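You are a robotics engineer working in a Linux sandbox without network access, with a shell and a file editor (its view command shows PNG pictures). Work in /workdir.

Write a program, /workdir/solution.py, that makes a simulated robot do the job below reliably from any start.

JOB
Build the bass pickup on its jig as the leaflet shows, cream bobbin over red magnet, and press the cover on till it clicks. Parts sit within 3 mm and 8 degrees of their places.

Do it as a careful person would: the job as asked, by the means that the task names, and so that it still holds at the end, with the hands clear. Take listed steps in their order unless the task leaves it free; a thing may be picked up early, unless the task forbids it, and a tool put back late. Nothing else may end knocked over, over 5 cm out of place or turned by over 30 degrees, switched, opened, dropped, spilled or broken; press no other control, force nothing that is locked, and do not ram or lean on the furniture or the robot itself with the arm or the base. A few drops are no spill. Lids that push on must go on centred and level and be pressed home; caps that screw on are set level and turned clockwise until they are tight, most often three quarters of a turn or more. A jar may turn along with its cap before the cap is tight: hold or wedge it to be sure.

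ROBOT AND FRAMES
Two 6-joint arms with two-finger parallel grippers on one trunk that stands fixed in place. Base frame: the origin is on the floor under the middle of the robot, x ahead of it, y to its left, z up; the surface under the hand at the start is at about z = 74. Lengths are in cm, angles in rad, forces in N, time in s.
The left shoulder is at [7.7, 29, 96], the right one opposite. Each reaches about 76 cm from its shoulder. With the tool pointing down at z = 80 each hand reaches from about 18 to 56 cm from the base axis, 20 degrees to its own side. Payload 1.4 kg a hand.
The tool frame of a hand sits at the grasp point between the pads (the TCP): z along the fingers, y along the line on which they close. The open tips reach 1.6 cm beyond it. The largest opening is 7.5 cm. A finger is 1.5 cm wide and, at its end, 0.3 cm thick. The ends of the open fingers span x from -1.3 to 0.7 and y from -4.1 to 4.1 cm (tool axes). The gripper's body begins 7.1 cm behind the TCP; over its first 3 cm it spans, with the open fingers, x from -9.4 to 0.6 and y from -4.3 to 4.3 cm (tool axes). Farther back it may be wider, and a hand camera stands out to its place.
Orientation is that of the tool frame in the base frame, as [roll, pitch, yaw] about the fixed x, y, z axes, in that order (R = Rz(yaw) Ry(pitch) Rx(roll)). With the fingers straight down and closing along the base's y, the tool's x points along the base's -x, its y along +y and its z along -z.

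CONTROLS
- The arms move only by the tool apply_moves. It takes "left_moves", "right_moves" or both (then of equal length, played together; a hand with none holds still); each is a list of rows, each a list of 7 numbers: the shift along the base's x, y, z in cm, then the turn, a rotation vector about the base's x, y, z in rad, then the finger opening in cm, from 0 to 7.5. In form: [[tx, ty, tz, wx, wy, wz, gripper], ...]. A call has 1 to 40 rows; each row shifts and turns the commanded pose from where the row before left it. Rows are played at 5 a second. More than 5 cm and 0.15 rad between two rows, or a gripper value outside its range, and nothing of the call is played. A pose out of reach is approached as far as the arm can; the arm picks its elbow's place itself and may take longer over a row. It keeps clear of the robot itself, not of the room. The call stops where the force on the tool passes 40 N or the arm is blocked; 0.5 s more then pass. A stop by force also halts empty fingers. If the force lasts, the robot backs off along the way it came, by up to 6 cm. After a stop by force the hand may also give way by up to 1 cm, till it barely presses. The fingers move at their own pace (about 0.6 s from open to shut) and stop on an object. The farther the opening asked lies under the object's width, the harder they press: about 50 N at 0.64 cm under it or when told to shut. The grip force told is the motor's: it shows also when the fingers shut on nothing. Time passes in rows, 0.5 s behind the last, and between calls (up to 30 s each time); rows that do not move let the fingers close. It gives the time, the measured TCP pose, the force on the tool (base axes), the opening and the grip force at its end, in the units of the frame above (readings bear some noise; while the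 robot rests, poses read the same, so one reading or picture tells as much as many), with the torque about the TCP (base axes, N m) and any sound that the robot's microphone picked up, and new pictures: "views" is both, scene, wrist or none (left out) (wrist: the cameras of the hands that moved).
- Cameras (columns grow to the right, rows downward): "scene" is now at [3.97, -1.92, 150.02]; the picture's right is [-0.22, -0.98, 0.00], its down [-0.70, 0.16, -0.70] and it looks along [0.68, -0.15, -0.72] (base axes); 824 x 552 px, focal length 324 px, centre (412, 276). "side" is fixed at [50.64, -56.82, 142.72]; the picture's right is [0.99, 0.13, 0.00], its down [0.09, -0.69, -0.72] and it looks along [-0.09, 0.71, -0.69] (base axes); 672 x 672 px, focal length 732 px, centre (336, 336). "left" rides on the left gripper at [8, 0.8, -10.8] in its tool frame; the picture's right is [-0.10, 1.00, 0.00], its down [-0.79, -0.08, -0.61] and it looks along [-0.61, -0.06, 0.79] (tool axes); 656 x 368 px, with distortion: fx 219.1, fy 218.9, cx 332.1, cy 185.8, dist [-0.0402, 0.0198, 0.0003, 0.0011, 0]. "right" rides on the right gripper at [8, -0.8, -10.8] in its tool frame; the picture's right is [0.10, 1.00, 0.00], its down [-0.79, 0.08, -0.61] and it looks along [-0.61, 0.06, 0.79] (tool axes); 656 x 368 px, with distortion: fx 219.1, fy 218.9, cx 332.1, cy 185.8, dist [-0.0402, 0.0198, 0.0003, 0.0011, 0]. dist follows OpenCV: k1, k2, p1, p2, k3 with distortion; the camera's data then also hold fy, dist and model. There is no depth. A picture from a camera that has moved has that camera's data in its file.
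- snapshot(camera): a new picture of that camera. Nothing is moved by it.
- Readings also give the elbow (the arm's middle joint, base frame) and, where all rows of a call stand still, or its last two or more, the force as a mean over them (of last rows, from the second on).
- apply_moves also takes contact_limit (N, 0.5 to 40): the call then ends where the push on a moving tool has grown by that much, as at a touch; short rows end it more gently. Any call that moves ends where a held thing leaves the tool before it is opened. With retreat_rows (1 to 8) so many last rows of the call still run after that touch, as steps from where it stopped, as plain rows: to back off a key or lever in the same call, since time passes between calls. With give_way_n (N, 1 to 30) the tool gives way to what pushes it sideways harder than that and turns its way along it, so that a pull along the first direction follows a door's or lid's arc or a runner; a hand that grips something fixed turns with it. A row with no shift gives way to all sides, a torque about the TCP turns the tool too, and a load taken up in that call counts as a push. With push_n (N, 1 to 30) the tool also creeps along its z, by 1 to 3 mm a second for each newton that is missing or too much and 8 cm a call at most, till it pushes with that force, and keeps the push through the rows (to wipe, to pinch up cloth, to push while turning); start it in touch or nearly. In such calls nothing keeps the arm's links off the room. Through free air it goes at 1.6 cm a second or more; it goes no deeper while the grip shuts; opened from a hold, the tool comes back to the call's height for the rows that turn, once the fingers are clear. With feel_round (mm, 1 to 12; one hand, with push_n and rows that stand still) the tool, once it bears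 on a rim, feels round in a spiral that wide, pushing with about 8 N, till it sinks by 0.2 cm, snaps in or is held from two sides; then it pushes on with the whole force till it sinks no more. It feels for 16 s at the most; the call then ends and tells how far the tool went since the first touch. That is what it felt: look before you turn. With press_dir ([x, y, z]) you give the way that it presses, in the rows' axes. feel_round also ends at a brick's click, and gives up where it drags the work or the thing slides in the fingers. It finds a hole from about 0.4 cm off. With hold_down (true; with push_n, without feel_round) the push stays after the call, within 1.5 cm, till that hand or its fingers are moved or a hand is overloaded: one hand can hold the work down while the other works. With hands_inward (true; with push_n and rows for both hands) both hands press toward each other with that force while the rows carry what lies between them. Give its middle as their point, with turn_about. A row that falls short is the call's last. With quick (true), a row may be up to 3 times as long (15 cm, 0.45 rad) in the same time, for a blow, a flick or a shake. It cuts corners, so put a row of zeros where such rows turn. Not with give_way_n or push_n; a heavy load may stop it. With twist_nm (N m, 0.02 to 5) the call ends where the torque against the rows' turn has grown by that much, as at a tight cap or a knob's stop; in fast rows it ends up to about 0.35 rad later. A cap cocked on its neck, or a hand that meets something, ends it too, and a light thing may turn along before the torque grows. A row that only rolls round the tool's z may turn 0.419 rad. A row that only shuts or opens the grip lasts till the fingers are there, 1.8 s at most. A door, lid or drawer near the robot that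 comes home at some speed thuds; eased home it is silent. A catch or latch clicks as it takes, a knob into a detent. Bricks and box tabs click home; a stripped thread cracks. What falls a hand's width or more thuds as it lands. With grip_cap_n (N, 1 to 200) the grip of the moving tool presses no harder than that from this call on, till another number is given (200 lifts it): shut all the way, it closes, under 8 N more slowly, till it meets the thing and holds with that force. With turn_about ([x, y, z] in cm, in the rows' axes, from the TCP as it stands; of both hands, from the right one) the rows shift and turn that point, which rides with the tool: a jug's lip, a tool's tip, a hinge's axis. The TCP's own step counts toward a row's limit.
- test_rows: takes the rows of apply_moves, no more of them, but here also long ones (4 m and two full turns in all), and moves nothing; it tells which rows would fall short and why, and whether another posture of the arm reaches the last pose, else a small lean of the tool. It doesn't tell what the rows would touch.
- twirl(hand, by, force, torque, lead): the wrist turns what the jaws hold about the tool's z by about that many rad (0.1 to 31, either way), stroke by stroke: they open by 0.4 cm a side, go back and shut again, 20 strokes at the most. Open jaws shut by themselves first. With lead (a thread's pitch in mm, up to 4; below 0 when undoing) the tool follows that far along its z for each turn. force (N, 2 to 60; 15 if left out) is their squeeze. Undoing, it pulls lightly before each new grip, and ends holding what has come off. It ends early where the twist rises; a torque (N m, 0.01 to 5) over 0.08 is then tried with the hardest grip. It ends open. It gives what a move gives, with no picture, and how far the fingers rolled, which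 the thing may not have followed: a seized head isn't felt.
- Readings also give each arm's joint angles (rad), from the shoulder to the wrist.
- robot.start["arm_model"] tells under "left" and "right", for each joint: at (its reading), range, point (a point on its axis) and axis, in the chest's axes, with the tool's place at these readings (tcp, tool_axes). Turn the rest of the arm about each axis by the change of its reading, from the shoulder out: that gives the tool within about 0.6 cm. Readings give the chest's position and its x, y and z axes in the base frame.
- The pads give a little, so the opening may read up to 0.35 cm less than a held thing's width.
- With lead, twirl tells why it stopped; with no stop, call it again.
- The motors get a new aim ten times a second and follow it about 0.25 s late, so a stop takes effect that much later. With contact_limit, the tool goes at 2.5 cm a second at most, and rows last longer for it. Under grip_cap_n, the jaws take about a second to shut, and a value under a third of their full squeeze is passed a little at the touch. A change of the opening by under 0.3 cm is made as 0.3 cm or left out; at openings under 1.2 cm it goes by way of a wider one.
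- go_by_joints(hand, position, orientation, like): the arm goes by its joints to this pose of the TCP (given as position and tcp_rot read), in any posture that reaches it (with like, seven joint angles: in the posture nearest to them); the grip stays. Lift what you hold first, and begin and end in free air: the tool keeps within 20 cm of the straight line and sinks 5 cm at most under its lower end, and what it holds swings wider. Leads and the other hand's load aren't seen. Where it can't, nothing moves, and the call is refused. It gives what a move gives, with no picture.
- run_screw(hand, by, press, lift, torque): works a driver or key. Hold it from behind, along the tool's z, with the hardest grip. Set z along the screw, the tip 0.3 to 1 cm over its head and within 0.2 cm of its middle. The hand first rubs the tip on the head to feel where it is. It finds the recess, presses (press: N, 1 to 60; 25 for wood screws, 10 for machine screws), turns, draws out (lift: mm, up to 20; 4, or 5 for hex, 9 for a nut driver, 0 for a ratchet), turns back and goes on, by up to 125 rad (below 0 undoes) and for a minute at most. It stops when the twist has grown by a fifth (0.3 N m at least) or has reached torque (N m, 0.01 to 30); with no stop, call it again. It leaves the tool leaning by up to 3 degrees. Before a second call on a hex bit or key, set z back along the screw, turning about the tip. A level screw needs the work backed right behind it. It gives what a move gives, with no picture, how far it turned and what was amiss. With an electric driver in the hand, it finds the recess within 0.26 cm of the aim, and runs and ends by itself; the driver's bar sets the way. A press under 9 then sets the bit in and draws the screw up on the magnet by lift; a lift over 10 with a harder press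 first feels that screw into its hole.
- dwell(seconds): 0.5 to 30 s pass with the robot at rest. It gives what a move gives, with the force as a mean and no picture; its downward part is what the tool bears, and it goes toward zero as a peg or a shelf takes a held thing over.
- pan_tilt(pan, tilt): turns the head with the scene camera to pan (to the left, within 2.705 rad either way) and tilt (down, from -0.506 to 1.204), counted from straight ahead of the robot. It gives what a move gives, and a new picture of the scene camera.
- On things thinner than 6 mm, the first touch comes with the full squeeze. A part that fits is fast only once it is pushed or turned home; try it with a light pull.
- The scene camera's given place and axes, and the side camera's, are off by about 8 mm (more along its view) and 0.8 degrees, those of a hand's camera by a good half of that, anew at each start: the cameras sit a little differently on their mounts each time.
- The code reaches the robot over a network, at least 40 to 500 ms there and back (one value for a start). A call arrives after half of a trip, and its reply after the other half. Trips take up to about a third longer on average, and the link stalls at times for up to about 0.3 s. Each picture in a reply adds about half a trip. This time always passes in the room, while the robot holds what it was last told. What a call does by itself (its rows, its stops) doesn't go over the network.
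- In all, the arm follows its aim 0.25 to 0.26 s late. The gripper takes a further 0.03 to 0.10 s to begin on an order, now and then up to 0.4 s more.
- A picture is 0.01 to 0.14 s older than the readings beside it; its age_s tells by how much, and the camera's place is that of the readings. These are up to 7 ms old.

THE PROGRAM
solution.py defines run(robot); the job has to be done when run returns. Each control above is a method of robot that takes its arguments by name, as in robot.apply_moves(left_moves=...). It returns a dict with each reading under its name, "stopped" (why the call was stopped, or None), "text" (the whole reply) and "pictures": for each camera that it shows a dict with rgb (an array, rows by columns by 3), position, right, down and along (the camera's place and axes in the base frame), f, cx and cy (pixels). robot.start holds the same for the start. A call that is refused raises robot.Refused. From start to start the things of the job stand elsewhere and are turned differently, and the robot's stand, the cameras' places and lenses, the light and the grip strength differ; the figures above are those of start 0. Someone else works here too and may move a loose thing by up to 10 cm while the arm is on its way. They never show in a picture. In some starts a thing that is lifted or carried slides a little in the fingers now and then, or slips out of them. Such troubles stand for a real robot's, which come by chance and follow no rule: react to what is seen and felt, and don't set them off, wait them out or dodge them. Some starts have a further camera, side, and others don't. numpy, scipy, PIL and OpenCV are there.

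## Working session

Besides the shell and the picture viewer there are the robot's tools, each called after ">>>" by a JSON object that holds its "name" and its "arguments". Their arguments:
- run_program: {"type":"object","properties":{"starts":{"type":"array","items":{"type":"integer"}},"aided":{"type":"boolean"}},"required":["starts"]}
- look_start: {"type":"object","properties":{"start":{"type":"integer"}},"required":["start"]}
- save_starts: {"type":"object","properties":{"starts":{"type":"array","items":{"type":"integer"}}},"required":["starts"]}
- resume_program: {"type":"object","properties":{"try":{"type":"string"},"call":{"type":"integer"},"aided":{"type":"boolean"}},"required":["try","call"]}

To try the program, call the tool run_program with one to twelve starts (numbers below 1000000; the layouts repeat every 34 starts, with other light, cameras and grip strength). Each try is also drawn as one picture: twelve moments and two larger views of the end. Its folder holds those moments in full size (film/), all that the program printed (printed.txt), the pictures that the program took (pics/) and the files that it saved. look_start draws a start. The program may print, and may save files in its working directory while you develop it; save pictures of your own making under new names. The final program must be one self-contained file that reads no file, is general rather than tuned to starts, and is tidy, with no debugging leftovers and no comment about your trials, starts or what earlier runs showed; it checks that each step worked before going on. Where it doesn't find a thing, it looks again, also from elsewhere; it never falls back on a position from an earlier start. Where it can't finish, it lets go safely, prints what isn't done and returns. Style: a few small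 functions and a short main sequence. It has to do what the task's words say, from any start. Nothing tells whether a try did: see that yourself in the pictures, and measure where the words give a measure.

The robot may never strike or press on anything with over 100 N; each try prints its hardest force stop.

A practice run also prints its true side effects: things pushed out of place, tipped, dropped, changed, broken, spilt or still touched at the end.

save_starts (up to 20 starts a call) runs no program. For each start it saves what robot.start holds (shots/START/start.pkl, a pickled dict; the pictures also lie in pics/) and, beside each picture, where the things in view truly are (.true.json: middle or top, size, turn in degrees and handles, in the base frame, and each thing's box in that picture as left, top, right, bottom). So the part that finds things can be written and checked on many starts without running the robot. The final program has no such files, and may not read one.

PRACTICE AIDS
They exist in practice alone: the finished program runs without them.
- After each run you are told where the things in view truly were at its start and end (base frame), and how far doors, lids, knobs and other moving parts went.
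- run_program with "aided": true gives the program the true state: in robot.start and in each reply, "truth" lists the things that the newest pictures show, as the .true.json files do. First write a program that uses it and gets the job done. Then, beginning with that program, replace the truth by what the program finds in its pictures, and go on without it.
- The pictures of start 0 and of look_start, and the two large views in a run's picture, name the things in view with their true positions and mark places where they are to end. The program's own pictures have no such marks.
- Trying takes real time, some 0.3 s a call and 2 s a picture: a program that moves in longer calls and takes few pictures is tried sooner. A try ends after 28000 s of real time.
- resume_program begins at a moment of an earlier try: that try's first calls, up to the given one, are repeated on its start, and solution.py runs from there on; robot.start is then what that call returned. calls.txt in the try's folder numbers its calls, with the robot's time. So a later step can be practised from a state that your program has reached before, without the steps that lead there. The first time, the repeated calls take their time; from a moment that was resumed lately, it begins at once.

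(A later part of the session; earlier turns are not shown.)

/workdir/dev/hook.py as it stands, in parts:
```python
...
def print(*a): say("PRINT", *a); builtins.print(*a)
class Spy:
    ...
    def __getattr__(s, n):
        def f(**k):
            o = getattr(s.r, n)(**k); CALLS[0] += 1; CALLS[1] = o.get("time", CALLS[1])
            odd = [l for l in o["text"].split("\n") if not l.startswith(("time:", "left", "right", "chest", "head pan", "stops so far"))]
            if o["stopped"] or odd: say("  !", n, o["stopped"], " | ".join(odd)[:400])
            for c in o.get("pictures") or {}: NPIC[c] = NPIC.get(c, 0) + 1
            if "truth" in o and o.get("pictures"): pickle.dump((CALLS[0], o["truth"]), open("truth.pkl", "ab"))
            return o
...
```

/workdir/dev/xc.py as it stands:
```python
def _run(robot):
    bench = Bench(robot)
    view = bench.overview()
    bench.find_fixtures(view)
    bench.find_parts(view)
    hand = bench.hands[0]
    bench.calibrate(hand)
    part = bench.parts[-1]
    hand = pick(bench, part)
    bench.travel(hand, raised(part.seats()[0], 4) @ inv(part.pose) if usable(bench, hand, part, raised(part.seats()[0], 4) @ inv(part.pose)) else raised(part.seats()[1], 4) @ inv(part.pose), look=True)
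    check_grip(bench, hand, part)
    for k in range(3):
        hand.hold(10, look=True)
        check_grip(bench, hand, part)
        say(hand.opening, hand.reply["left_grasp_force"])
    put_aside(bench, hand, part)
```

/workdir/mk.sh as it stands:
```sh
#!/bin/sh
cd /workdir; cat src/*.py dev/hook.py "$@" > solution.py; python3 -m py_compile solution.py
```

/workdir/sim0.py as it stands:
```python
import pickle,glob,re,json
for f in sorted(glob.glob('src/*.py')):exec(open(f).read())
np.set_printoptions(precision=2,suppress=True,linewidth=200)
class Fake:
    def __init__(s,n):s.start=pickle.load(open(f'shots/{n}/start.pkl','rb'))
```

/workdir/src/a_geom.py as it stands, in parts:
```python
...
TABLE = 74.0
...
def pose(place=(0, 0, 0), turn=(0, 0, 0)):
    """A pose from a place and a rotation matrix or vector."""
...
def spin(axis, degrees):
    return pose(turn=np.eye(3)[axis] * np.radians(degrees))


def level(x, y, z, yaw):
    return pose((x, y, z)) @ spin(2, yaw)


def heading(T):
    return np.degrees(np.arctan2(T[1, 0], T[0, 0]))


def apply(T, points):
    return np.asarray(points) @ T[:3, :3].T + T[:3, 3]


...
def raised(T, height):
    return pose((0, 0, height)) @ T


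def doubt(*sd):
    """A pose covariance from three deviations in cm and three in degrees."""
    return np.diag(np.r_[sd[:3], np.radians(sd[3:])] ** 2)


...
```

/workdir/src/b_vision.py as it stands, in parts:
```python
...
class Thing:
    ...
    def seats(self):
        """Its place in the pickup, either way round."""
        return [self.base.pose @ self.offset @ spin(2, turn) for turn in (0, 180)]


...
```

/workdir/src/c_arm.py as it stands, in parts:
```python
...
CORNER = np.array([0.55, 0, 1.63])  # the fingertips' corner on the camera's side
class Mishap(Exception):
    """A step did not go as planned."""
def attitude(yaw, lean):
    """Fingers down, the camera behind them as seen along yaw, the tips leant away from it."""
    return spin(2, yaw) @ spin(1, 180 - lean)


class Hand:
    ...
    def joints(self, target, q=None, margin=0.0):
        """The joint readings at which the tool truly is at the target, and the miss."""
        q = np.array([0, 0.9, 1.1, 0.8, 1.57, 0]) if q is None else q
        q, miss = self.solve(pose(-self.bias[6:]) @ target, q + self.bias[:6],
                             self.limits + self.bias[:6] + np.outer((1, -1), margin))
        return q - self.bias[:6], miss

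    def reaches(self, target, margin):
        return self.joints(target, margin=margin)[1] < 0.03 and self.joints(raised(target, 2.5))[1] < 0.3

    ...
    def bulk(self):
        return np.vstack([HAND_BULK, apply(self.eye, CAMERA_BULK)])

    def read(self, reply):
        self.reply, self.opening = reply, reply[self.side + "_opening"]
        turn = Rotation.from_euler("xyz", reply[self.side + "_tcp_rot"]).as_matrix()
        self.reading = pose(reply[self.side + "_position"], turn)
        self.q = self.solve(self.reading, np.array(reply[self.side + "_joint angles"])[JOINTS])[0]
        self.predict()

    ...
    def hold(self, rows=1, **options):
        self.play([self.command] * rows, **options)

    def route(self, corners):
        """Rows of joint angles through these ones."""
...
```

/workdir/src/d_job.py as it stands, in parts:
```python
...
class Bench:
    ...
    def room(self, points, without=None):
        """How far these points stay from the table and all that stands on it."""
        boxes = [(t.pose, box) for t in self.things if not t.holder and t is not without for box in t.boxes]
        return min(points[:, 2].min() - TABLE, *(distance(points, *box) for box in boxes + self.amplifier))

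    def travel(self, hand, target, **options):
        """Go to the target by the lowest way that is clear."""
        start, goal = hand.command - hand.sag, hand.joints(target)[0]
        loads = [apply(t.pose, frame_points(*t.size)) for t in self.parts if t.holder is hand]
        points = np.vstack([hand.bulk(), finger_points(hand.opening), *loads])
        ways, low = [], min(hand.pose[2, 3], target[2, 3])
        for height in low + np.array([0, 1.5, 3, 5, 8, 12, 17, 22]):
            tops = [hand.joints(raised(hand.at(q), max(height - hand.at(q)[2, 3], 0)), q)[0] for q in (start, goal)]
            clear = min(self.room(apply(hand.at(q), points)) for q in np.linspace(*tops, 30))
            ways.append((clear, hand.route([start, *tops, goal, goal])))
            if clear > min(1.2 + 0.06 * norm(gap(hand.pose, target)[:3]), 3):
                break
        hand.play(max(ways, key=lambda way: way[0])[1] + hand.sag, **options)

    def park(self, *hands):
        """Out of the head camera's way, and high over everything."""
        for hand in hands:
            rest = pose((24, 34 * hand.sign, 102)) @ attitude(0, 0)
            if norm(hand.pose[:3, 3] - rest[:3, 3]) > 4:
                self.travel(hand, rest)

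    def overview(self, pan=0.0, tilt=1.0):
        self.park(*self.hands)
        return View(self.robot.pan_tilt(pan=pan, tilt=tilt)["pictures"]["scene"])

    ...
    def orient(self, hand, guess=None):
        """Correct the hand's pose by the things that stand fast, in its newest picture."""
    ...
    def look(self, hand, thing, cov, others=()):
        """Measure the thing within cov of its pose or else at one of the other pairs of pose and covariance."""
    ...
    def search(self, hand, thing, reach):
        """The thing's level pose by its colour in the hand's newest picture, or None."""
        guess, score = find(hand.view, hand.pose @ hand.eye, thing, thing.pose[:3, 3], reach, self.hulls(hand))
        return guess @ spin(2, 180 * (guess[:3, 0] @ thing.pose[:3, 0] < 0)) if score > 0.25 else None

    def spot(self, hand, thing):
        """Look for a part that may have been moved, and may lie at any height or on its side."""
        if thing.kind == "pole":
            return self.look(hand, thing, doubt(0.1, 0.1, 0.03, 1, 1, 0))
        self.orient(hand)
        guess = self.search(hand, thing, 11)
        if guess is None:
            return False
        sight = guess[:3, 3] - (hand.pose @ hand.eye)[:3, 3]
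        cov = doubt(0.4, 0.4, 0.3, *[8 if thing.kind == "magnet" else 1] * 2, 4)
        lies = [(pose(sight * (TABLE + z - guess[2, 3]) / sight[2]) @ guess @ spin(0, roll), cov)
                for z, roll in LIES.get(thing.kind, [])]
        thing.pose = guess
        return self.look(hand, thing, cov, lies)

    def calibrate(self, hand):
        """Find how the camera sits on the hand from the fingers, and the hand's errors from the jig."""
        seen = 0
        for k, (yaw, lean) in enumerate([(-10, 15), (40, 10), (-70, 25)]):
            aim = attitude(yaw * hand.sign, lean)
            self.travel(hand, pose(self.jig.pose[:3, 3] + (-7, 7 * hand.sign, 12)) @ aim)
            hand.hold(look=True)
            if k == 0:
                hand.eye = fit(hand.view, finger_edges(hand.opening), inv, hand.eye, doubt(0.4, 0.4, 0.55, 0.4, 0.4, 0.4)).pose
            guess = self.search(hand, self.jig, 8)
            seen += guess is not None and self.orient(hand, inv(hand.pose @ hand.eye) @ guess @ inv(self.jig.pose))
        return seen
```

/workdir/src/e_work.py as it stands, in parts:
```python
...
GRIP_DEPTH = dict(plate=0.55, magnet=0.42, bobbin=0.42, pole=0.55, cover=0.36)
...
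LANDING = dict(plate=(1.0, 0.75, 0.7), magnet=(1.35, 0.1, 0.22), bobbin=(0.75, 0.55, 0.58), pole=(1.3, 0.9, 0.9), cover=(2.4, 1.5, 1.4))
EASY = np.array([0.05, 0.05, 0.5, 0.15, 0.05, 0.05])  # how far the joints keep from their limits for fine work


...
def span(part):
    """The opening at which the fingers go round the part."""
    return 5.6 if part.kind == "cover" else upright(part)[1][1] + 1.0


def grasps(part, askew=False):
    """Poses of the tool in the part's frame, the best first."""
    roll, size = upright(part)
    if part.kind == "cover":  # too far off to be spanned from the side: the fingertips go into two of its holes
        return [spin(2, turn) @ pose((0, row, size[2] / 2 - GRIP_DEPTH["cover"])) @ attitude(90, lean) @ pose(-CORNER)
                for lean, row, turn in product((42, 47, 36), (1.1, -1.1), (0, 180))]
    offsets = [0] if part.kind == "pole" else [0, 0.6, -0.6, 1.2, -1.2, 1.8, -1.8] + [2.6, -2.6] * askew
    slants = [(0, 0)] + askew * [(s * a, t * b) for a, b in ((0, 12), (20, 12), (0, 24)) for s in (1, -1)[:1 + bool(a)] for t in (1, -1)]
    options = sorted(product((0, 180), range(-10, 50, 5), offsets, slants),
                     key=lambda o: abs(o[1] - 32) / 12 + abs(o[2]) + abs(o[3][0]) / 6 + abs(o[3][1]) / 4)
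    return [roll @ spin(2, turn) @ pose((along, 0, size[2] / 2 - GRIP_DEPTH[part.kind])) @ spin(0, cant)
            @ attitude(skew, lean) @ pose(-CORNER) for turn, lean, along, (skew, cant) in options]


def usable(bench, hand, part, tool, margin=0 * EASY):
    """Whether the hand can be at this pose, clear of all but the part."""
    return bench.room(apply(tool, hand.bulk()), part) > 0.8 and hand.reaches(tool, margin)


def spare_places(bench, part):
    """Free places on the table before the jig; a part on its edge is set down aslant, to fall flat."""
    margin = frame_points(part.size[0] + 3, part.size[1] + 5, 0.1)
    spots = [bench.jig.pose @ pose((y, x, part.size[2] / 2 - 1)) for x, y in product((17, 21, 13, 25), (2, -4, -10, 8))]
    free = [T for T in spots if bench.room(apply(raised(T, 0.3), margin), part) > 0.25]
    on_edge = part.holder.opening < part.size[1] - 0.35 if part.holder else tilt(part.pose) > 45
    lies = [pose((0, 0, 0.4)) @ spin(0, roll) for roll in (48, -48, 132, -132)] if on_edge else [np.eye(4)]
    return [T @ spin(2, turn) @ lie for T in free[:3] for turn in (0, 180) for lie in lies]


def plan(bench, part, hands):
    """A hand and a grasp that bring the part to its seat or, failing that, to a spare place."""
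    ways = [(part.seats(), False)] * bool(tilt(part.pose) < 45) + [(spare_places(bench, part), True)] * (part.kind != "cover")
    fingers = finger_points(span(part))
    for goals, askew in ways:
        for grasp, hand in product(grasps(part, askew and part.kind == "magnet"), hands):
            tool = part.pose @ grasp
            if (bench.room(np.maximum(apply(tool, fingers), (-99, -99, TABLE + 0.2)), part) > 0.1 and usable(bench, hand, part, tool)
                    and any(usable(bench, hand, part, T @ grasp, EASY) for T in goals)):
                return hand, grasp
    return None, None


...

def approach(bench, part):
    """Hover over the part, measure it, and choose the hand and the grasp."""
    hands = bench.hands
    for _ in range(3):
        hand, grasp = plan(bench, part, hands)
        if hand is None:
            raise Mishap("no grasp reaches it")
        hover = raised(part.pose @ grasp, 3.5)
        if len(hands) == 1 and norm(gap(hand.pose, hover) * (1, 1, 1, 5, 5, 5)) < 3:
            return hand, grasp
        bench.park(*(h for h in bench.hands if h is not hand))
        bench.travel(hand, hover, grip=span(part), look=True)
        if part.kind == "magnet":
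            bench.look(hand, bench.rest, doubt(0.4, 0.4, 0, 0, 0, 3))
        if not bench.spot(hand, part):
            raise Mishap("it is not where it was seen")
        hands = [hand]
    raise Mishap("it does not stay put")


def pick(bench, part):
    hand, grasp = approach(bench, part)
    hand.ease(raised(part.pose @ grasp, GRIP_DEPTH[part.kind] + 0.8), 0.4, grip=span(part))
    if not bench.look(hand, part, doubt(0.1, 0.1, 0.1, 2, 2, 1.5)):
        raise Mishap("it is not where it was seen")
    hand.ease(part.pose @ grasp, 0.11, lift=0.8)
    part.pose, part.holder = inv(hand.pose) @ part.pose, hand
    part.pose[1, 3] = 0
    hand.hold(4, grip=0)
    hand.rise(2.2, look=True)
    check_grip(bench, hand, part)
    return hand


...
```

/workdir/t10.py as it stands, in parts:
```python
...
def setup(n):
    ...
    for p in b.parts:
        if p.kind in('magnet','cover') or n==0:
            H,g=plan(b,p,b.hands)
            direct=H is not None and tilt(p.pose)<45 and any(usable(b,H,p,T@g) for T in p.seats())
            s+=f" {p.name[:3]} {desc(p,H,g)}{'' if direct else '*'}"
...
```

```bash
cd /workdir && for k in 0 25 31; do grep -v '^  File\|^    ' runs/012_start$k/trace.txt | cut -c1-200; done; cat /tmp/e.txt | tail -4; python3 mont.py 2>&1 | tail -1; cat mont.py; ls runs/012_start0/pics
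```

```text
[5 14s]   cal left [0.85/165 dh 1.24] [  0.62  -0.97  -1.64 -49.04  -5.87  40.69] [-1.49 -0.19 -0.05]
[7 18s]   cal left [0.86/170 dh 0.22] [-10.02  -0.7   -3.04 -48.58 -11.15  26.93] [-1.88 -0.68 -0.08]
[9 23s]   cal left [0.84/165 dh 0.06] [-13.01  -0.34  -3.97 -46.72  -6.9   25.26] [-1.93 -0.86 -0.12]
[9 23s] plan cover left tilt 42 yaw 3 at [-0.   -1.1   0.69] q [ 20.  67.  56.  21. 105.  16.]
[10 27s]   l cover 0.21#0 [0.79/44 dh 0.20] d 0.00/0.0 at[65.2   9.8  75.05] 78 0
[10 27s] pick MISHAP it is not where it was seen
[10 27s] Traceback (most recent call last):
<run_path>.Mishap: it is not where it was seen

[10 27s] END cpu 4 pics {'left': 4, 'right': 0, 'scene': 1}
[5 14s]   cal left [0.80/165 dh 0.80] [ -6.94   3.27   3.49  27.07 -52.34  -7.9 ] [ 1.46  0.53 -0.12]
[7 17s]   cal left [0.82/170 dh 0.09] [-17.     2.67   3.31  28.41 -57.54 -15.63] [ 1.28  0.23 -0.11]
[9 22s]   cal left [0.79/164 dh 0.18] [-12.82   3.     3.73  30.86 -51.67 -15.64] [ 1.29  0.16 -0.14]
[9 22s] plan cover left tilt 42 yaw -27 at [-0.   -1.1   0.69] q [20. 67. 54. 15. 88. -5.]
[10 26s]   l cover 0.13#0 [0.83/64 dh 0.13] d 0.00/0.0 at[65.8   6.8  75.05] 63 0
[10 26s] pick MISHAP it is not where it was seen
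[10 26s] Traceback (most recent call last):
<run_path>.Mishap: it is not where it was seen

[10 26s] END cpu 4 pics {'left': 4, 'right': 0, 'scene': 1}
[5 15s]   cal left [0.88/166 dh 1.61] [-20.87   2.02   2.13  19.66 -33.04  20.79] [ 1.39  0.59 -0.06]
[7 18s]   cal left [0.89/170 dh 0.03] [-27.13   1.95   2.08  20.83 -36.31  16.72] [ 1.32  0.38 -0.05]
[9 23s]   cal left [0.89/166 dh 0.23] [-18.65   2.47   2.74  23.2  -30.85  19.07] [ 1.41  0.46 -0.09]
[9 23s] plan cover left tilt 42 yaw -12 at [-0.   -1.1   0.69] q [16. 70. 48. 18. 94.  1.]
[10 27s]   l cover 0.27#0 [0.80/15 0.82/15 dh 0.00] d 0.00/0.0 at[70.   14.6  75.05] 78 0
[10 27s] pick MISHAP it is not where it was seen
[10 27s] Traceback (most recent call last):
<run_path>.Mishap: it is not where it was seen

[10 27s] END cpu 4 pics {'left': 4, 'right': 0, 'scene': 1}
26  red l20/0.0/90* blu l10/0.6/-78* cov l42/0.0/4 2
28  red l15/0.0/93* blu l36/0.0/-83* cov l42/0.0/-0 3
30  red l30/0.0/-82 blu l30/0.0/89 cov l42/0.0/31 1
32  red l30/0.0/77 blu l40/0.0/-90 cov NONE* 0
IndexError: list index out of range
import cv2,sys,glob,numpy as np,os
# mont.py out cols scale [x0,y0,x1,y1|-] files...
out,cols,sc,crop=sys.argv[1],int(sys.argv[2]),float(sys.argv[3]),sys.argv[4]
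ims=[]
for f in sys.argv[5:]:
    im=cv2.imread(f)
    if crop!='-':
        x0,y0,x1,y1=map(int,crop.split(','));im=im[y0:y1,x0:x1]
    im=cv2.resize(im,None,fx=sc,fy=sc,interpolation=cv2.INTER_CUBIC if sc>1 else cv2.INTER_AREA)
    cv2.putText(im,os.path.basename(f)[:-4],(3,14),0,.5,(0,255,0),1)
    ims.append(im)
h=max(i.shape[0] for i in ims);w=max(i.shape[1] for i in ims)
ims=[cv2.copyMakeBorder(i,0,h-i.shape[0],0,w-i.shape[1],0) for i in ims]
while len(ims)%cols: ims.append(np.zeros_like(ims[0]))
cv2.imwrite(out,np.vstack([np.hstack(ims[i:i+cols]) for i in range(0,len(ims),cols)]))
000_left.json
000_left.png
000_right.json
000_right.png
000_scene.json
000_scene.png
000_side.json
000_side.png
004_scene.json
004_scene.png
007_left.json
007_left.png
009_left.json
009_left.png
012_left.json
012_left.png
013_left.json
013_left.png
```

```bash
cd /workdir && python3 ov.py 1 - 2 012:0 10 012:25 10 012:31 10 9
```

```text
(no output)
```

View /workdir/m0.png

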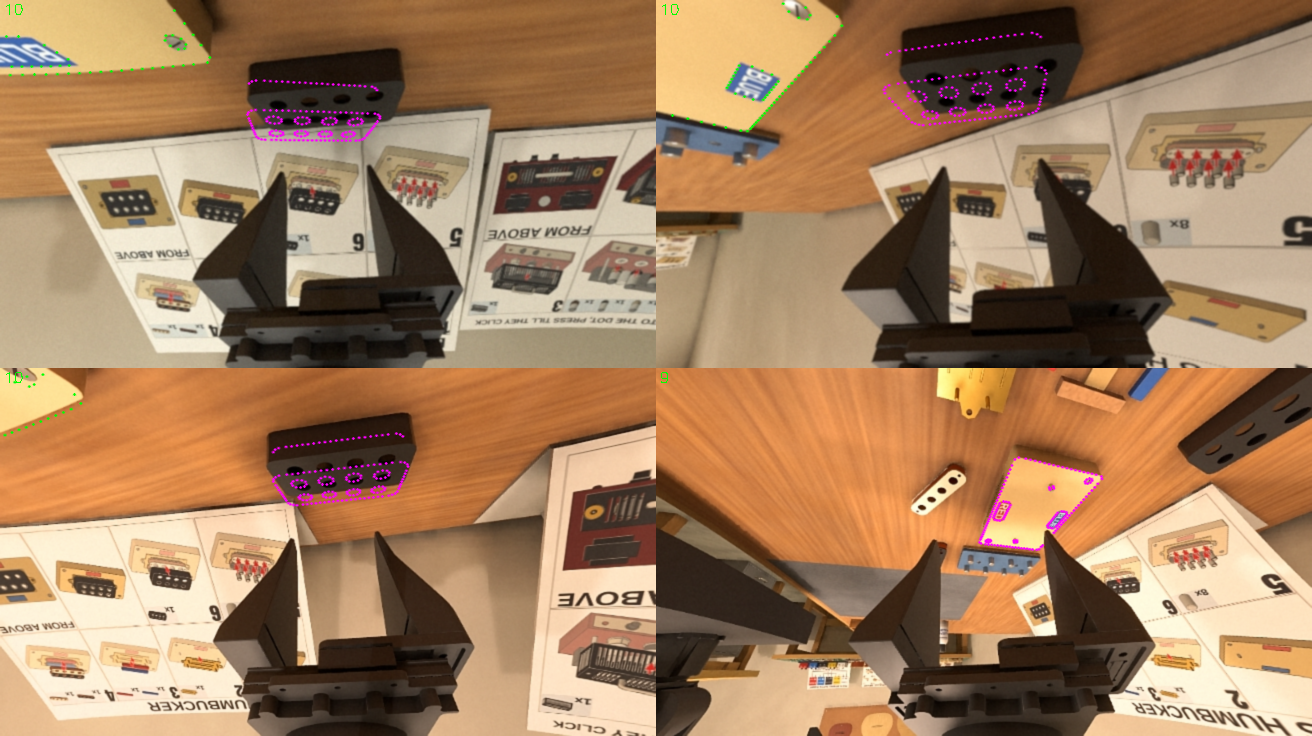

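```bash
cd /workdir && python3 - <<'EOF'
p='src/d_job.py';s=open(p).read()
a=s.index('    def spot(');b=s.index('    def calibrate(')
s=s[:a]+'''    def spot(self, hand, thing):
        """Look down on a part that may have been moved, and may lie at any height or on its side."""
        away = thing.pose[:3, 3] - hand.points[1]
        above = level(*thing.pose[:3, 3], np.degrees(np.arctan2(away[1], away[0])))
        views = [above @ pose((-back, 0, 8 + back / 2)) @ attitude(0, 12 + 2 * back) for back in range(12)]
        self.travel(hand, next((T for T in views if self.admits(hand, T, margin=EASY)), views[-1]), grip=7.5)
        hand.hold(look=True)
        if thing.kind == "magnet":
            self.look(hand, self.rest, doubt(0.4, 0.4, 0, 0, 0, 3))
        else:
            self.orient(hand)
        guess = self.search(hand, thing, 11)
        if guess is None:
            return False
        sight = guess[:3, 3] - (hand.pose @ hand.eye)[:3, 3]
        cov = doubt(0.4, 0.4, 0.15, *[8 if thing.kind == "magnet" else 1] * 2, 4)
        lies = [(pose(sight * (TABLE + z - guess[2, 3]) / sight[2]) @ guess @ spin(0, roll), cov)
                for z, roll in LIES.get(thing.kind, [])]
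        thing.pose = guess
        return self.look(hand, thing, cov, lies)

'''+s[b:]
s=s.replace('''    def travel(self''','''    def admits(self, hand, tool, part=None, margin=0 * EASY):
        """Whether the hand can be at this pose, clear of all but the part."""
        return self.room(apply(tool, hand.bulk()), part) > 0.8 and hand.reaches(tool, margin)

    def travel(self''')
s=s.replace('''LIES = ''','''EASY = np.array([0.05, 0.05, 0.5, 0.15, 0.05, 0.05])  # how far the joints keep from their limits for fine work
LIES = ''')
open(p,'w').write(s)
p='src/e_work.py';s=open(p).read()
import re
s=re.sub(r'EASY = np.*\n','',s)
a=s.index('def usable(');b=s.index('def spare_places')
s=s[:a]+s[b:]
s=re.sub(r'usable\(bench, hand, part, ([^,]*?)(, EASY)?\)( for| \n|\n|\]|\))',lambda m:f"bench.admits(hand, {m[1]}, part{m[2] or ''}){m[3]}",s)
a=s.index('def approach(');b=s.index('def pick(')
s=s[:a]+'''def approach(bench, part):
    """Measure the part, choose the hand and the grasp, and hover over it."""
    if part.kind != "pole":
        nearest = min(bench.hands, key=lambda hand: norm(part.pose[:3, 3] - hand.points[1]))
        bench.call(nearest)
        if not bench.spot(nearest, part):
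            raise Mishap("it is not where it was seen")
    hand, grasp = plan(bench, part)
    bench.call(hand)
    bench.travel(hand, raised(part.pose @ grasp, 3.5), grip=span(part), look=True)
    if not bench.look(hand, part, doubt(0.1, 0.1, 0.03, 1, 1, 0) if part.kind == "pole" else doubt(0.25, 0.25, 0.15, 2, 2, 2)):
        raise Mishap("it is not where it was seen")
    return hand, grasp


'''+s[b:]
s=s.replace('def plan(bench, part, hands):','def plan(bench, part):').replace('''"magnet"), hands):''','''"magnet"), bench.hands):''').replace('''    return None, None
''','''    raise Mishap("no grasp reaches it")
''')
s=s.replace('''        bench.park(*(h for h in bench.hands if h is not hand))
        bench.calibrate''','''        bench.call(hand)
        bench.calibrate''')
open(p,'w').write(s)
p='src/d_job.py';s=open(p).read()
s=s.replace('''    def overview(''','''    def call(self, hand):
        """Make way for this hand."""
        self.park(*(other for other in self.hands if other is not hand))

    def overview(''')
open(p,'w').write(s)
for p in ('t10.py','dev/xc.py'):
    s=open(p).read()
    s=s.replace("H,g=plan(b,p,b.hands)","""try:H,g=plan(b,p)
            except Mishap:H,g=None,None""").replace("usable(b,H,p,T@g)","b.admits(H,T@g,p,EASY)")
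    s=re.sub(r'usable\(bench, hand, part, (.*?) @ inv\(part.pose\)\) else',r'bench.admits(hand, \1 @ inv(part.pose), part) else',s)
    open(p,'w').write(s)
EOF
grep -n "usable\|admits" src/*.py dev/xc.py; cat > t17.py <<'EOF'
exec(open('t10.py').read().split("if __name__")[0])
for n in map(int,sys.argv[1:]):
    b=setup(n)
    for p in b.parts[:-1]:p.pose=p.seats()[0];p.fixed=True
    p=b.parts[-1];print(n,p.pose[:3,3],heading(p.pose))
    H=b.hands[0]
    for g in grasps(p)[:4]:
        T=p.pose@g
        print(round(b.room(apply(T,H.bulk()),p),2),round(H.joints(T)[1],2),[(round(b.room(apply(S@g,H.bulk()),p),2),H.reaches(S@g,EASY)) for S in p.seats()])
EOF
python3 t17.py 14 22 32
```

```text
src/d_job.py:46:    def admits(self, hand, tool, part=None, margin=0 * EASY):
src/d_job.py:155:        self.travel(hand, next((T for T in views if self.admits(hand, T, margin=EASY)), views[-1]), grip=7.5)
src/e_work.py:52:            if (bench.room(np.maximum(apply(tool, fingers), (-99, -99, TABLE + 0.2)), part) > 0.1 and bench.admits(hand, tool, part)
src/e_work.py:53:                    and any(bench.admits(hand, T @ grasp, part, EASY) for T in goals)):
src/e_work.py:121:    places = [T for T in spare_places(bench, part) if bench.admits(hand, T @ inv(part.pose, part))]
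src/e_work.py:132:    sides = [k for k, T in enumerate(part.seats()) if bench.admits(hand, T @ inv(part.pose, part))]
src/e_work.py:163:    tool = next(T for T in (raised(part.pose @ g, GRIP_DEPTH[part.kind]) for g in grasps(part)) if bench.admits(hand, T, part))
dev/xc.py:10:    bench.travel(hand, raised(part.seats()[0], 4) @ inv(part.pose) if bench.admits(hand, raised(part.seats()[0], 4) @ inv(part.pose), part) else raised(part.seats()[1], 4) @ inv(part.pose), look=True)
14 [65.9  6.6 75. ] -68.0
-0.26 0.8 [(np.float64(5.79), np.False_), (np.float64(5.79), np.True_)]
3.79 14.21 [(np.float64(5.79), np.True_), (np.float64(5.79), np.False_)]
-0.26 0.19 [(np.float64(5.79), np.False_), (np.float64(5.79), np.True_)]
3.79 14.44 [(np.float64(5.79), np.True_), (np.float64(5.79), np.False_)]
22 [60.8 19.2 75. ] -101.0
-0.26 0.0 [(np.float64(5.79), np.False_), (np.float64(5.79), np.True_)]
3.75 14.63 [(np.float64(5.79), np.True_), (np.float64(5.79), np.False_)]
-0.68 0.0 [(np.float64(5.79), np.False_), (np.float64(5.79), np.True_)]
3.75 15.1 [(np.float64(5.79), np.True_), (np.float64(5.79), np.False_)]
32 [62.2 18.1 75. ] -102.0
0.65 0.0 [(np.float64(5.79), np.False_), (np.float64(5.79), np.True_)]
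3.78 14.93 [(np.float64(5.79), np.True_), (np.float64(5.79), np.False_)]
0.19 0.0 [(np.float64(5.79), np.False_), (np.float64(5.79), np.True_)]
3.78 17.15 [(np.float64(5.79), np.True_), (np.float64(5.79), np.False_)]
```

```bash
cd /workdir && python3 - <<'EOF'
p='src/e_work.py';s=open(p).read()
s=s.replace("T @ inv(part.pose, part))","T @ inv(part.pose), part)")
s=s.replace('''        return [spin(2, turn) @ pose((0, row, size[2] / 2 - GRIP_DEPTH["cover"])) @ attitude(90, lean) @ pose(-CORNER)
                for lean, row, turn in product((42, 47, 36), (1.1, -1.1), (0, 180))]''','''        return [pose((0, 0, size[2] / 2 - GRIP_DEPTH["cover"])) @ attitude(turn + diagonal, lean) @ pose(-CORNER)
                for lean, turn, diagonal in product((38, 43, 33, 48, 28), (90, -90), (20.6, -20.6))]''')
s=s.replace("return 5.6 if","return 6.0 if").replace("two of its holes","two opposite holes")
open(p,'w').write(s)
s=open('t10.py').read()
s=s.replace("if p.kind in('magnet','cover') or n==0:","if p.kind in sys.argv[2:]:")
open('t10.py','w').write(s)
EOF
(python3 t10.py 0 cover > /tmp/e.txt &) ; python3 t10.py 1 cover > /tmp/o.txt; sleep 2; cat /tmp/e.txt /tmp/o.txt | sort -n | cut -c1-220 | paste - - - -; ./mk.sh dev/xc.py
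```

```text
0  cov l38/0.0/23 0	1  cov l38/0.0/23 0	2  cov l38/0.0/14 0	3  cov l38/0.0/28 0
4  cov l38/0.0/7 0	5  cov l38/0.0/-5 0	6  cov l38/0.0/23 0	7  cov l38/0.0/14 0
8  cov l38/0.0/42 0	9  cov l38/0.0/26 0	10  cov l38/0.0/25 0	11  cov l38/0.0/-10 0
12  cov l38/0.0/25 0	13  cov l38/0.0/16 0	14  cov l38/0.0/1 0	15  cov l38/0.0/-7 0
16  cov l38/0.0/22 0	17  cov l38/0.0/26 0	18  cov l38/0.0/-7 0	19  cov l38/0.0/17 0
20  cov l38/0.0/28 0	21  cov l38/0.0/20 0	22  cov l38/0.0/10 0	23  cov l38/0.0/-12 0
24  cov l38/0.0/23 0	25  cov l38/0.0/-6 0	26  cov l38/0.0/25 0	27  cov l38/0.0/20 0
28  cov l38/0.0/21 0	29  cov l38/0.0/8 0	30  cov l38/0.0/10 0	31  cov l38/0.0/10 0
32  cov l38/0.0/9 0	33  cov l38/0.0/22 0		
```

>>> {"name": "run_program", "arguments": {"starts": [0,14,31]}}

```text
start 0: the program crashed; ended at 51 s after 20 calls; force stops 0; side effects: hb cover is still touched; picture: runs/013_start0/film.png
truly, at the start (base frame, cm): brass base plate middle [44.0, 14.2, 76.0], turned -90.0 degrees; red bar magnet middle [49.1, 15.8, 74.3], turned -86.0 degrees; cream bobbin middle [41.9, 0.9, 74.6], turned -107.0 degrees; blue bar magnet middle [56.3, 18.0, 74.5], turned -84.0 degrees; black bobbin middle [39.3, -10.3, 74.6], turned -103.0 degrees; pole piece middle [48.6, -14.1, 75.5], turned -90.0 degrees; pole piece middle [48.6, -17.9, 75.5], turned -90.0 degrees; pole piece middle [52.2, -14.1, 75.5], turned -90.0 degrees; pole piece middle [52.2, -17.9, 75.5], turned -90.0 degrees; pole piece middle [55.8, -14.1, 75.5], turned -90.0 degrees; pole piece middle [55.8, -17.9, 75.5], turned -90.0 degrees; pole piece middle [59.4, -14.1, 75.5], turned -90.0 degrees; pole piece middle [59.4, -17.9, 75.5], turned -90.0 degrees; bass pickup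 cover middle [63.1, 11.3, 75.0], turned -88.0 degrees; thumb nut middle [42.1, 27.9, 89.7], turned -90.0 degrees; rectifier valve middle [42.1, 32.0, 82.6], turned -90.0 degrees
truly, at the end (base frame, cm): brass base plate middle [38.5, 15.6, 74.8], turned -90.0 degrees; red bar magnet middle [49.1, 15.8, 74.3], turned -86.0 degrees; cream bobbin middle [41.9, 0.9, 74.6], turned -107.0 degrees; blue bar magnet middle [56.3, 18.0, 74.5], turned -84.0 degrees; black bobbin middle [39.3, -10.3, 74.6], turned -103.0 degrees; pole piece middle [48.6, -14.1, 75.5], turned -90.0 degrees; pole piece middle [48.6, -17.9, 75.5], turned -90.0 degrees; pole piece middle [52.2, -14.1, 75.5], turned -90.0 degrees; pole piece middle [52.2, -17.9, 75.5], turned -90.0 degrees; pole piece middle [55.8, -14.1, 75.5], turned -90.0 degrees; pole piece middle [55.8, -17.9, 75.5], turned -90.0 degrees; pole piece middle [59.4, -14.1, 75.5], turned -90.0 degrees; pole piece middle [59.4, -17.9, 75.5], turned -90.0 degrees; bass pickup cover middle [39.4, 16.9, 76.6], turned -91.0 degrees; amplifier tone knob middle [37.6, 32.2, 77.5], turned to -135.0 degrees (shut -135.0, open 135.0); thumb nut middle [42.1, 27.9, 89.7], turned -90.0 degrees
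truly, parts that move: amplifier tone knob turns from -135 (shut) to 135 (open) degrees: -135 at the start, -135 to -135 on the way, -135 at the end
Traceback (most recent call last):
  File "solution.py", line 1012, in run
    try: _run(Spy(robot))
         ~~~~^^^^^^^^^^^^
  File "solution.py", line 1025, in _run
    bench.travel(hand, raised(part.seats()[0], 4) @ inv(part.pose) if bench.admits(hand, raised(part.seats()[0], 4) @ inv(part.pose), part) else raised(part.seats()[1], 4) @ inv(part.pose), look=True)
    ~~~~~~~~~~~~^^^^^^^^^^^^^^^^^^^^^^^^^^^^^^^^^^^^^^^^^^^^^^^^^^^^^^^^^^^^^^^^^^^^^^^^^^^^^^^^^^^^^^^^^^^^^^^^^^^^^^^^^^^^^^^^^^^^^^^^^^^^^^^^^^^^^^^^^^^^^^^^^^^^^^^^^^^^^^^^^^^^^^^^^^^^^^^^^^^^^^^^
  File "solution.py", line 603, in travel
    hand.play(max(ways, key=lambda way: way[0])[1] + hand.sag, **options)
    ~~~~~~~~~^^^^^^^^^^^^^^^^^^^^^^^^^^^^^^^^^^^^^^^^^^^^^^^^^^^^^^^^^^^^
  File "solution.py", line 500, in play
    raise Mishap(self.reply["stopped"] or "out of reach")
<run_path>.Mishap: stopped in row 16 (left hand): the arm was blocked; the commanded pose is now the measured one

start 14: the program ran to its end; ended at 73 s after 27 calls; force stops 0; side effects: none; picture: runs/013_start14/film.png
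truly, at the start (base frame, cm): brass base plate middle [44.0, 14.2, 76.0], turned -90.0 degrees; red bar magnet middle [51.2, 14.2, 75.2], turned -89.0 degrees; cream bobbin middle [41.7, 2.2, 74.6], turned -97.0 degrees; blue bar magnet middle [55.5, 14.4, 75.2], turned -89.0 degrees; black bobbin middle [40.2, -13.0, 74.6], turned -75.0 degrees; pole piece middle [48.6, -14.1, 75.5], turned -90.0 degrees; pole piece middle [48.6, -17.9, 75.5], turned -90.0 degrees; pole piece middle [52.2, -14.1, 75.5], turned -90.0 degrees; pole piece middle [52.2, -17.9, 75.5], turned -90.0 degrees; pole piece middle [55.8, -14.1, 75.5], turned -90.0 degrees; pole piece middle [55.8, -17.9, 75.5], turned -90.0 degrees; pole piece middle [59.4, -14.1, 75.5], turned -90.0 degrees; pole piece middle [59.4, -17.9, 75.5], turned -84.0 degrees; bass pickup cover middle [65.9, 6.6, 75.0], turned -68.0 degrees; thumb nut middle [42.1, 27.9, 89.7], turned -90.0 degrees; flannel middle [35.5, -53.4, 76.0], its own corners [[31.9, -41.4, 74.2], [35.3, -52.5, 74.1], [46.6, -61.9, 75.8], [30.9, -51.9, 74.2]], 24% lying open
truly, at the end (base frame, cm): brass base plate middle [44.0, 14.2, 76.0], turned -90.0 degrees; red bar magnet middle [51.2, 14.2, 75.2], turned -89.0 degrees; cream bobbin middle [41.7, 2.2, 74.6], turned -97.0 degrees; blue bar magnet middle [55.5, 14.4, 75.2], turned -89.0 degrees; black bobbin middle [40.2, -13.0, 74.6], turned -75.0 degrees; pole piece middle [48.6, -14.1, 75.5], turned -90.0 degrees; pole piece middle [48.6, -17.9, 75.5], turned -90.0 degrees; pole piece middle [52.2, -14.1, 75.5], turned -90.0 degrees; pole piece middle [52.2, -17.9, 75.5], turned -90.0 degrees; pole piece middle [55.8, -14.1, 75.5], turned -90.0 degrees; pole piece middle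 [55.8, -17.9, 75.5], turned -90.0 degrees; pole piece middle [59.4, -14.1, 75.5], turned -90.0 degrees; pole piece middle [59.4, -17.9, 75.5], turned -84.0 degrees; bass pickup cover middle [32.9, 1.1, 75.0], turned -90.0 degrees; thumb nut middle [42.1, 27.9, 89.7], turned -90.0 degrees; amplifier tone knob middle [37.6, 32.2, 77.5], turned to -135.0 degrees (shut -135.0, open 135.0)
truly, parts that move: amplifier tone knob turns from -135 (shut) to 135 (open) degrees: -135 at the start, -135 to -135 on the way, -135 at the end

start 31: the program crashed; ended at 60 s after 24 calls; force stops 0; side effects: hb cover is still touched; picture: runs/013_start31/film.png
truly, at the start (base frame, cm): brass base plate middle [44.0, 14.2, 76.0], turned -90.0 degrees; red bar magnet middle [49.3, 16.3, 74.3], turned -98.0 degrees; cream bobbin middle [42.1, -0.8, 74.6], turned -122.0 degrees; blue bar magnet middle [56.8, 16.3, 74.3], turned -93.0 degrees; black bobbin middle [43.1, -16.7, 74.6], turned -95.0 degrees; pole piece middle [48.6, -14.1, 75.5], turned -90.0 degrees; pole piece middle [48.6, -17.9, 75.5], turned -90.0 degrees; pole piece middle [52.2, -14.1, 75.5], turned -90.0 degrees; pole piece middle [52.2, -17.9, 75.5], turned -90.0 degrees; pole piece middle [55.8, -14.1, 75.5], turned -90.0 degrees; pole piece middle [55.8, -17.9, 75.5], turned -90.0 degrees; pole piece middle [59.4, -14.1, 75.5], turned -90.0 degrees; pole piece middle [59.4, -17.9, 75.5], turned -90.0 degrees; bass pickup cover middle [67.5, 14.1, 75.0], turned -101.0 degrees; thumb nut middle [42.1, 27.9, 89.7], turned -90.0 degrees; flannel middle [35.5, -53.4, 76.0], its own corners [[31.9, -41.4, 74.2], [35.3, -52.5, 74.1], [46.6, -61.9, 75.8], [30.9, -51.9, 74.2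]], 24% lying open
truly, at the end (base frame, cm): brass base plate middle [44.0, 14.2, 76.0], turned -90.0 degrees; red bar magnet middle [49.3, 16.3, 74.3], turned -98.0 degrees; cream bobbin middle [42.1, -0.8, 74.6], turned -122.0 degrees; blue bar magnet middle [56.8, 16.3, 74.3], turned -93.0 degrees; black bobbin middle [43.1, -16.7, 74.6], turned -95.0 degrees; pole piece middle [48.6, -14.1, 75.5], turned -90.0 degrees; pole piece middle [48.6, -17.9, 75.5], turned -90.0 degrees; pole piece middle [52.2, -14.1, 75.5], turned -90.0 degrees; pole piece middle [52.2, -17.9, 75.5], turned -90.0 degrees; pole piece middle [55.8, -14.1, 75.5], turned -90.0 degrees; pole piece middle [55.8, -17.9, 75.5], turned -90.0 degrees; pole piece middle [59.4, -14.1, 75.5], turned -90.0 degrees; pole piece middle [59.4, -17.9, 75.5], turned -90.0 degrees; bass pickup cover middle [32.6, 0.8, 75.1], turned -90.0 degrees; thumb nut middle [42.1, 27.9, 89.7], turned -90.0 degrees; amplifier tone knob middle [37.6, 32.2, 77.5], turned to -135.0 degrees (shut -135.0, open 135.0)
truly, parts that move: amplifier tone knob turns from -135 (shut) to 135 (open) degrees: -135 at the start, -135 to -135 on the way, -135 at the end
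Traceback (most recent call last):
  File "solution.py", line 1012, in run
    try: _run(Spy(robot))
         ~~~~^^^^^^^^^^^^
  File "solution.py", line 1031, in _run
    put_aside(bench, hand, part)
    ~~~~~~~~~^^^^^^^^^^^^^^^^^^^
  File "solution.py", line 996, in g
    try: r = f(*a, **k)
             ~^^^^^^^^^
  File "solution.py", line 849, in put_aside
    hand.settle(raised(tool, 0.2), force=1.5)
    ~~~~~~~~~~~^^^^^^^^^^^^^^^^^^^^^^^^^^^^^^
  File "solution.py", line 532, in settle
    self.play(path + [aim + self.strain(force) * k for k in ((0, 0.3, 0.6, 1, 1) if force else (0, 0))], **options)
    ~~~~~~~~~^^^^^^^^^^^^^^^^^^^^^^^^^^^^^^^^^^^^^^^^^^^^^^^^^^^^^^^^^^^^^^^^^^^^^^^^^^^^^^^^^^^^^^^^^^^^^^^^^^^^^^
  File "solution.py", line 500, in play
    raise Mishap(self.reply["stopped"] or "out of reach")
<run_path>.Mishap: out of reach
```

```bash
cd /workdir && for k in 0 14 31; do grep -v '^  File\|^    \|cal ' runs/013_start$k/trace.txt | cut -c1-260; done; python3 ov.py 1 - 2 013:14 11 12 14 18
```

```text
[11 27s]   l cover 0.61#0 [0.87/170 dh 0.19] d 0.61/1.3 at[62.87 10.88 74.95] 92 0
[11 27s] plan cover left tilt 38 yaw 22 at [0.   0.   0.69] q [ 23.  75.  37.  42. 116.  36.]
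[12 29s]   l cover 0.71#0 [0.70/23 0.81/24 dh 0.00] d 0.32/0.6 at[62.92 10.65 75.16] 92 0
[16 40s]   l cover 0.72#0 [0.74/36 dh 0.39] d 0.35/0.8 at[62.98 10.89 74.92] 92 1
[19 46s]   l cover* 0.66#0 [0.68/34 dh 0.29] d 0.17/1.0 
[19 46s] pick cover open 5.02 corner [ 0.03 -0.08  0.83]
[20 51s]   ! apply_moves stopped in row 16 (left hand): the arm was blocked; the commanded pose is now the measured one stopped in row 16 (left hand): the arm was blocked; the commanded pose is now the measured one
[20 51s] Traceback (most recent call last):
<run_path>.Mishap: stopped in row 16 (left hand): the arm was blocked; the commanded pose is now the measured one

[20 51s] END cpu 5 pics {'left': 8, 'right': 0, 'scene': 1}
[11 30s]   l cover 0.73#0 [0.88/144 dh 0.18] d 1.01/1.1 at[65.08  5.81 75.01] 112 0
[11 30s] plan cover left tilt 43 yaw 1 at [0.   0.   0.69] q [ 25.  73.  44.  23. 108.  20.]
[12 32s]   l cover 0.72#0 [0.76/35 dh 0.05] d 0.46/0.3 at[64.98  5.41 75.21] 112 1
[14 37s]   l cover 0.74#0 [0.78/59 dh 0.26] d 0.49/0.7 at[65.03  5.9  75.11] 112 1
[18 48s]   l cover* 0.75#0 [0.75/47 dh 0.07] d 0.23/0.4 
[18 48s] pick cover open 5.02 corner [-0.03 -0.07  0.83]
[19 52s]   l cover* 0.80#0 [0.81/90 dh 0.25] d 0.02/0.2 
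[20 55s]   l cover* 0.77#0 [0.80/89 dh 0.02] d 0.00/0.0 
[20 55s] 5.02 59.7
[21 58s]   l cover* 0.78#0 [0.80/89 dh 0.02] d 0.00/0.0 
[21 58s] 5.02 59.5
[22 61s]   l cover* 0.79#0 [0.82/89 dh 0.01] d 0.00/0.0 
[22 61s] 5.02 59.4
[27 73s] put_aside cover None
[27 73s] END cpu 5 pics {'left': 12, 'right': 0, 'scene': 1}
[11 27s]   l cover 0.84#0 [0.91/118 dh 0.30] d 1.16/1.3 at[68.66 14.81 75.07] 79 0
[11 27s] plan cover left tilt 38 yaw 10 at [0.   0.   0.69] q [ 18.  74.  40.  30. 108.  21.]
[12 29s]   l cover 0.81#0 [0.00/0 0.00/0 dh 0.00] d 0.40/0.3 at[68.55 14.45 75.21] 79 0
[15 36s]   l cover 0.84#0 [0.00/0 0.00/0 dh 0.00] d 0.31/0.3 at[68.62 14.75 75.2 ] 80 0
[18 43s]   l cover* 0.83#0 [0.00/0 0.00/0 dh 0.00] d 0.14/0.7 
[18 43s] pick cover open 5.03 corner [ 0.03 -0.07  0.78]
[19 46s]   l cover* 0.84#0 [0.86/160 dh 0.36] d 0.01/0.1 
[20 49s]   l cover* 0.84#0 [0.85/160 dh 0.03] d 0.00/0.0 
[20 49s] 5.03 57.2
[21 51s]   l cover* 0.85#0 [0.85/161 dh 0.05] d 0.00/0.0 
[21 51s] 5.03 57.1
[22 54s]   l cover* 0.84#0 [0.87/161 dh 0.01] d 0.00/0.0 
[22 54s] 5.03 56.9
[24 60s] put_aside MISHAP out of reach
[24 60s] Traceback (most recent call last):
<run_path>.Mishap: out of reach

[24 60s] END cpu 5 pics {'left': 11, 'right': 0, 'scene': 1}
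```

View /workdir/runs/013_start0/film.png

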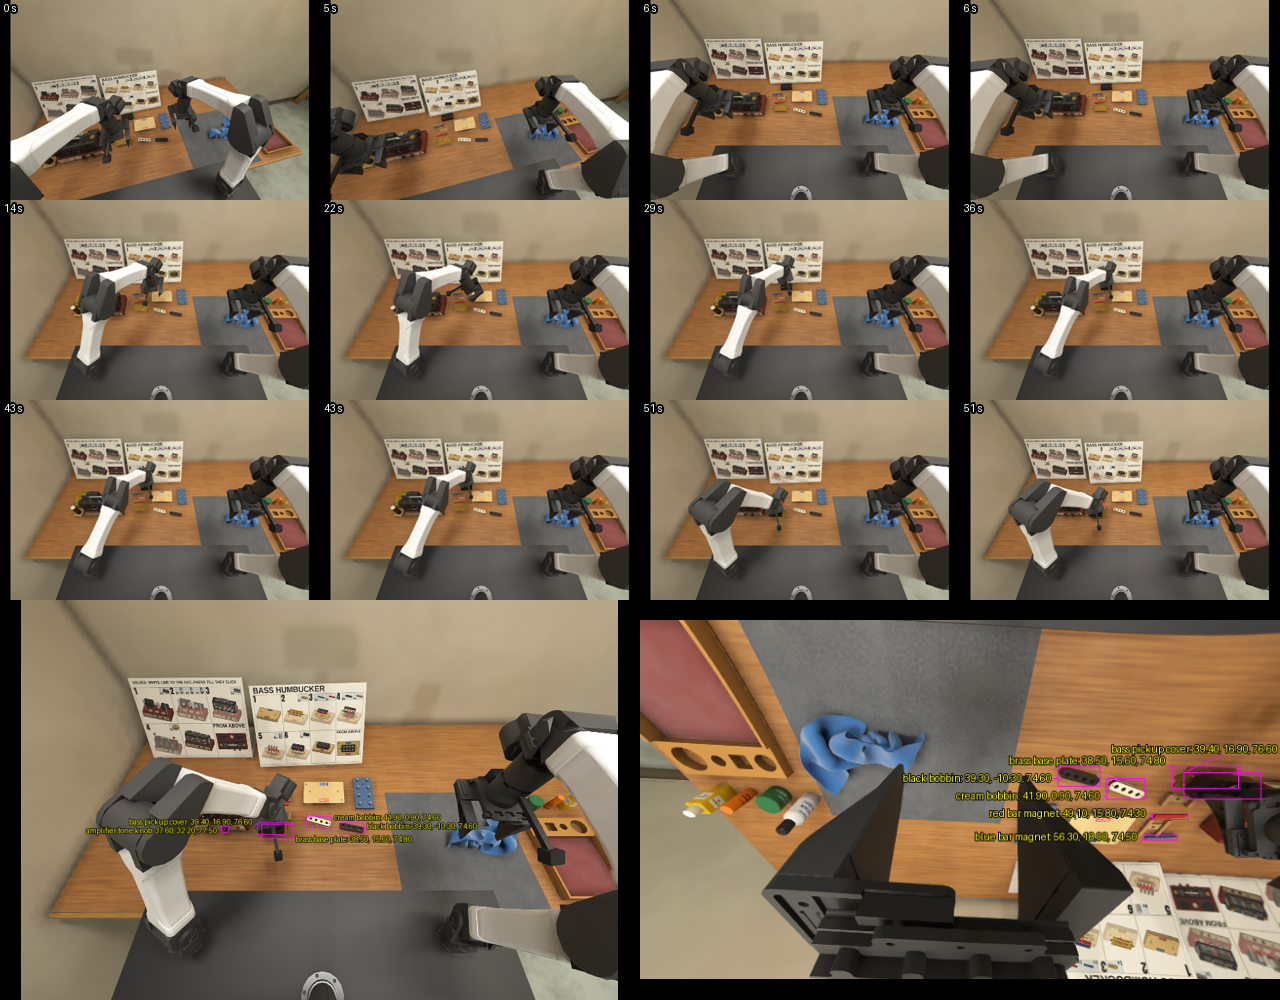

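```bash
cd /workdir && ls runs/013_start31; tail -3 runs/013_start31/calls.txt | cut -c1-1500; grep -rh "out of reach" runs/*/printed.txt runs/*/trace.txt runs/*/calls.txt 2>/dev/null | cut -c1-300 | sort | uniq -c | sort -rn | head
```

```text
calls.txt
film
film.png
fits.pkl
pics
printed.txt
solution.py
trace.txt
22 54.0 s apply_moves
23 56.8 s apply_moves
24 60.2 s apply_moves
      6     raise Mishap(self.reply["stopped"] or "out of reach")
      4 <run_path>.Mishap: out of reach
      1 [24 60s] put_aside MISHAP out of reach
```

View /workdir/m0.png

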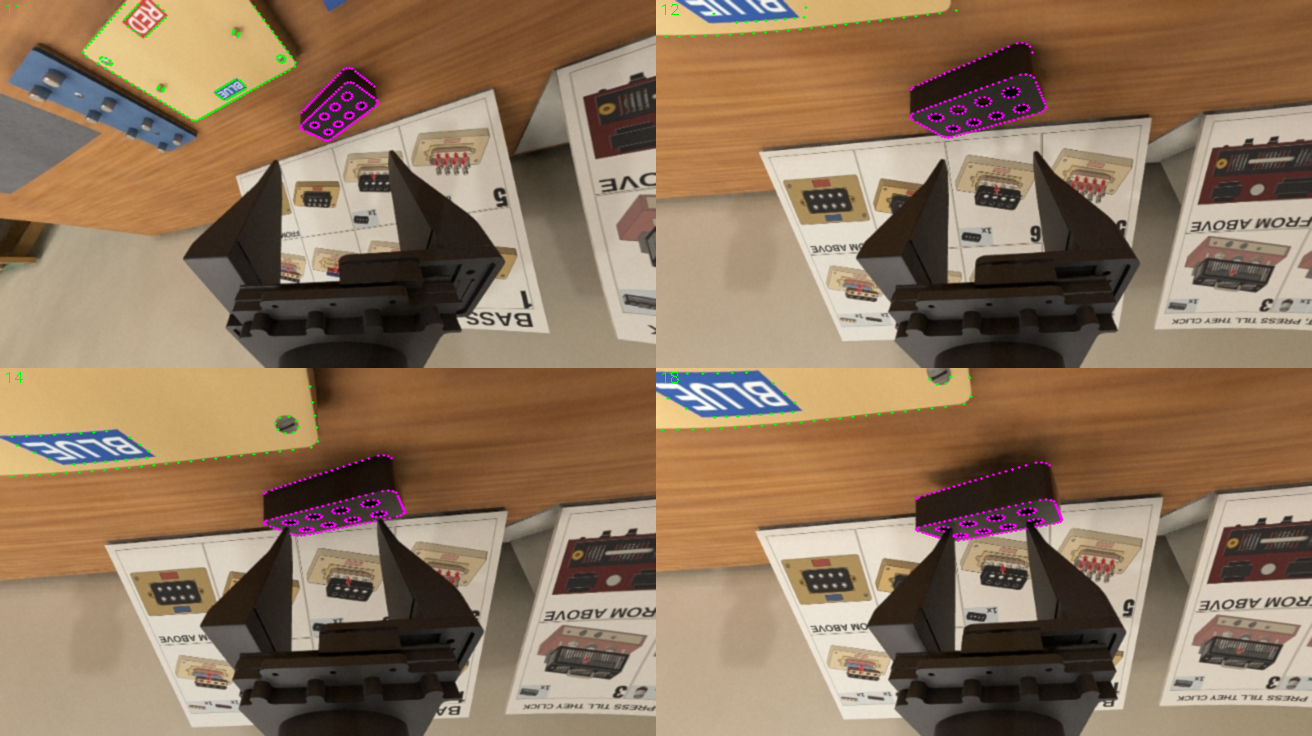

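```bash
cd /workdir && python3 - <<'EOF'
p='src/d_job.py';s=open(p).read()
s=s.replace("hand.route([start, *tops, goal, goal])","hand.route([start, *tops] + [goal] * 4)")
open(p,'w').write(s)
p='dev/hook.py';s=open(p).read()
s=s.replace('''if not l.startswith(("time:"''','''if "reach" in l or not l.startswith(("time:"''')
open(p,'w').write(s)
EOF
./mk.sh
```

```text
(no output)
```

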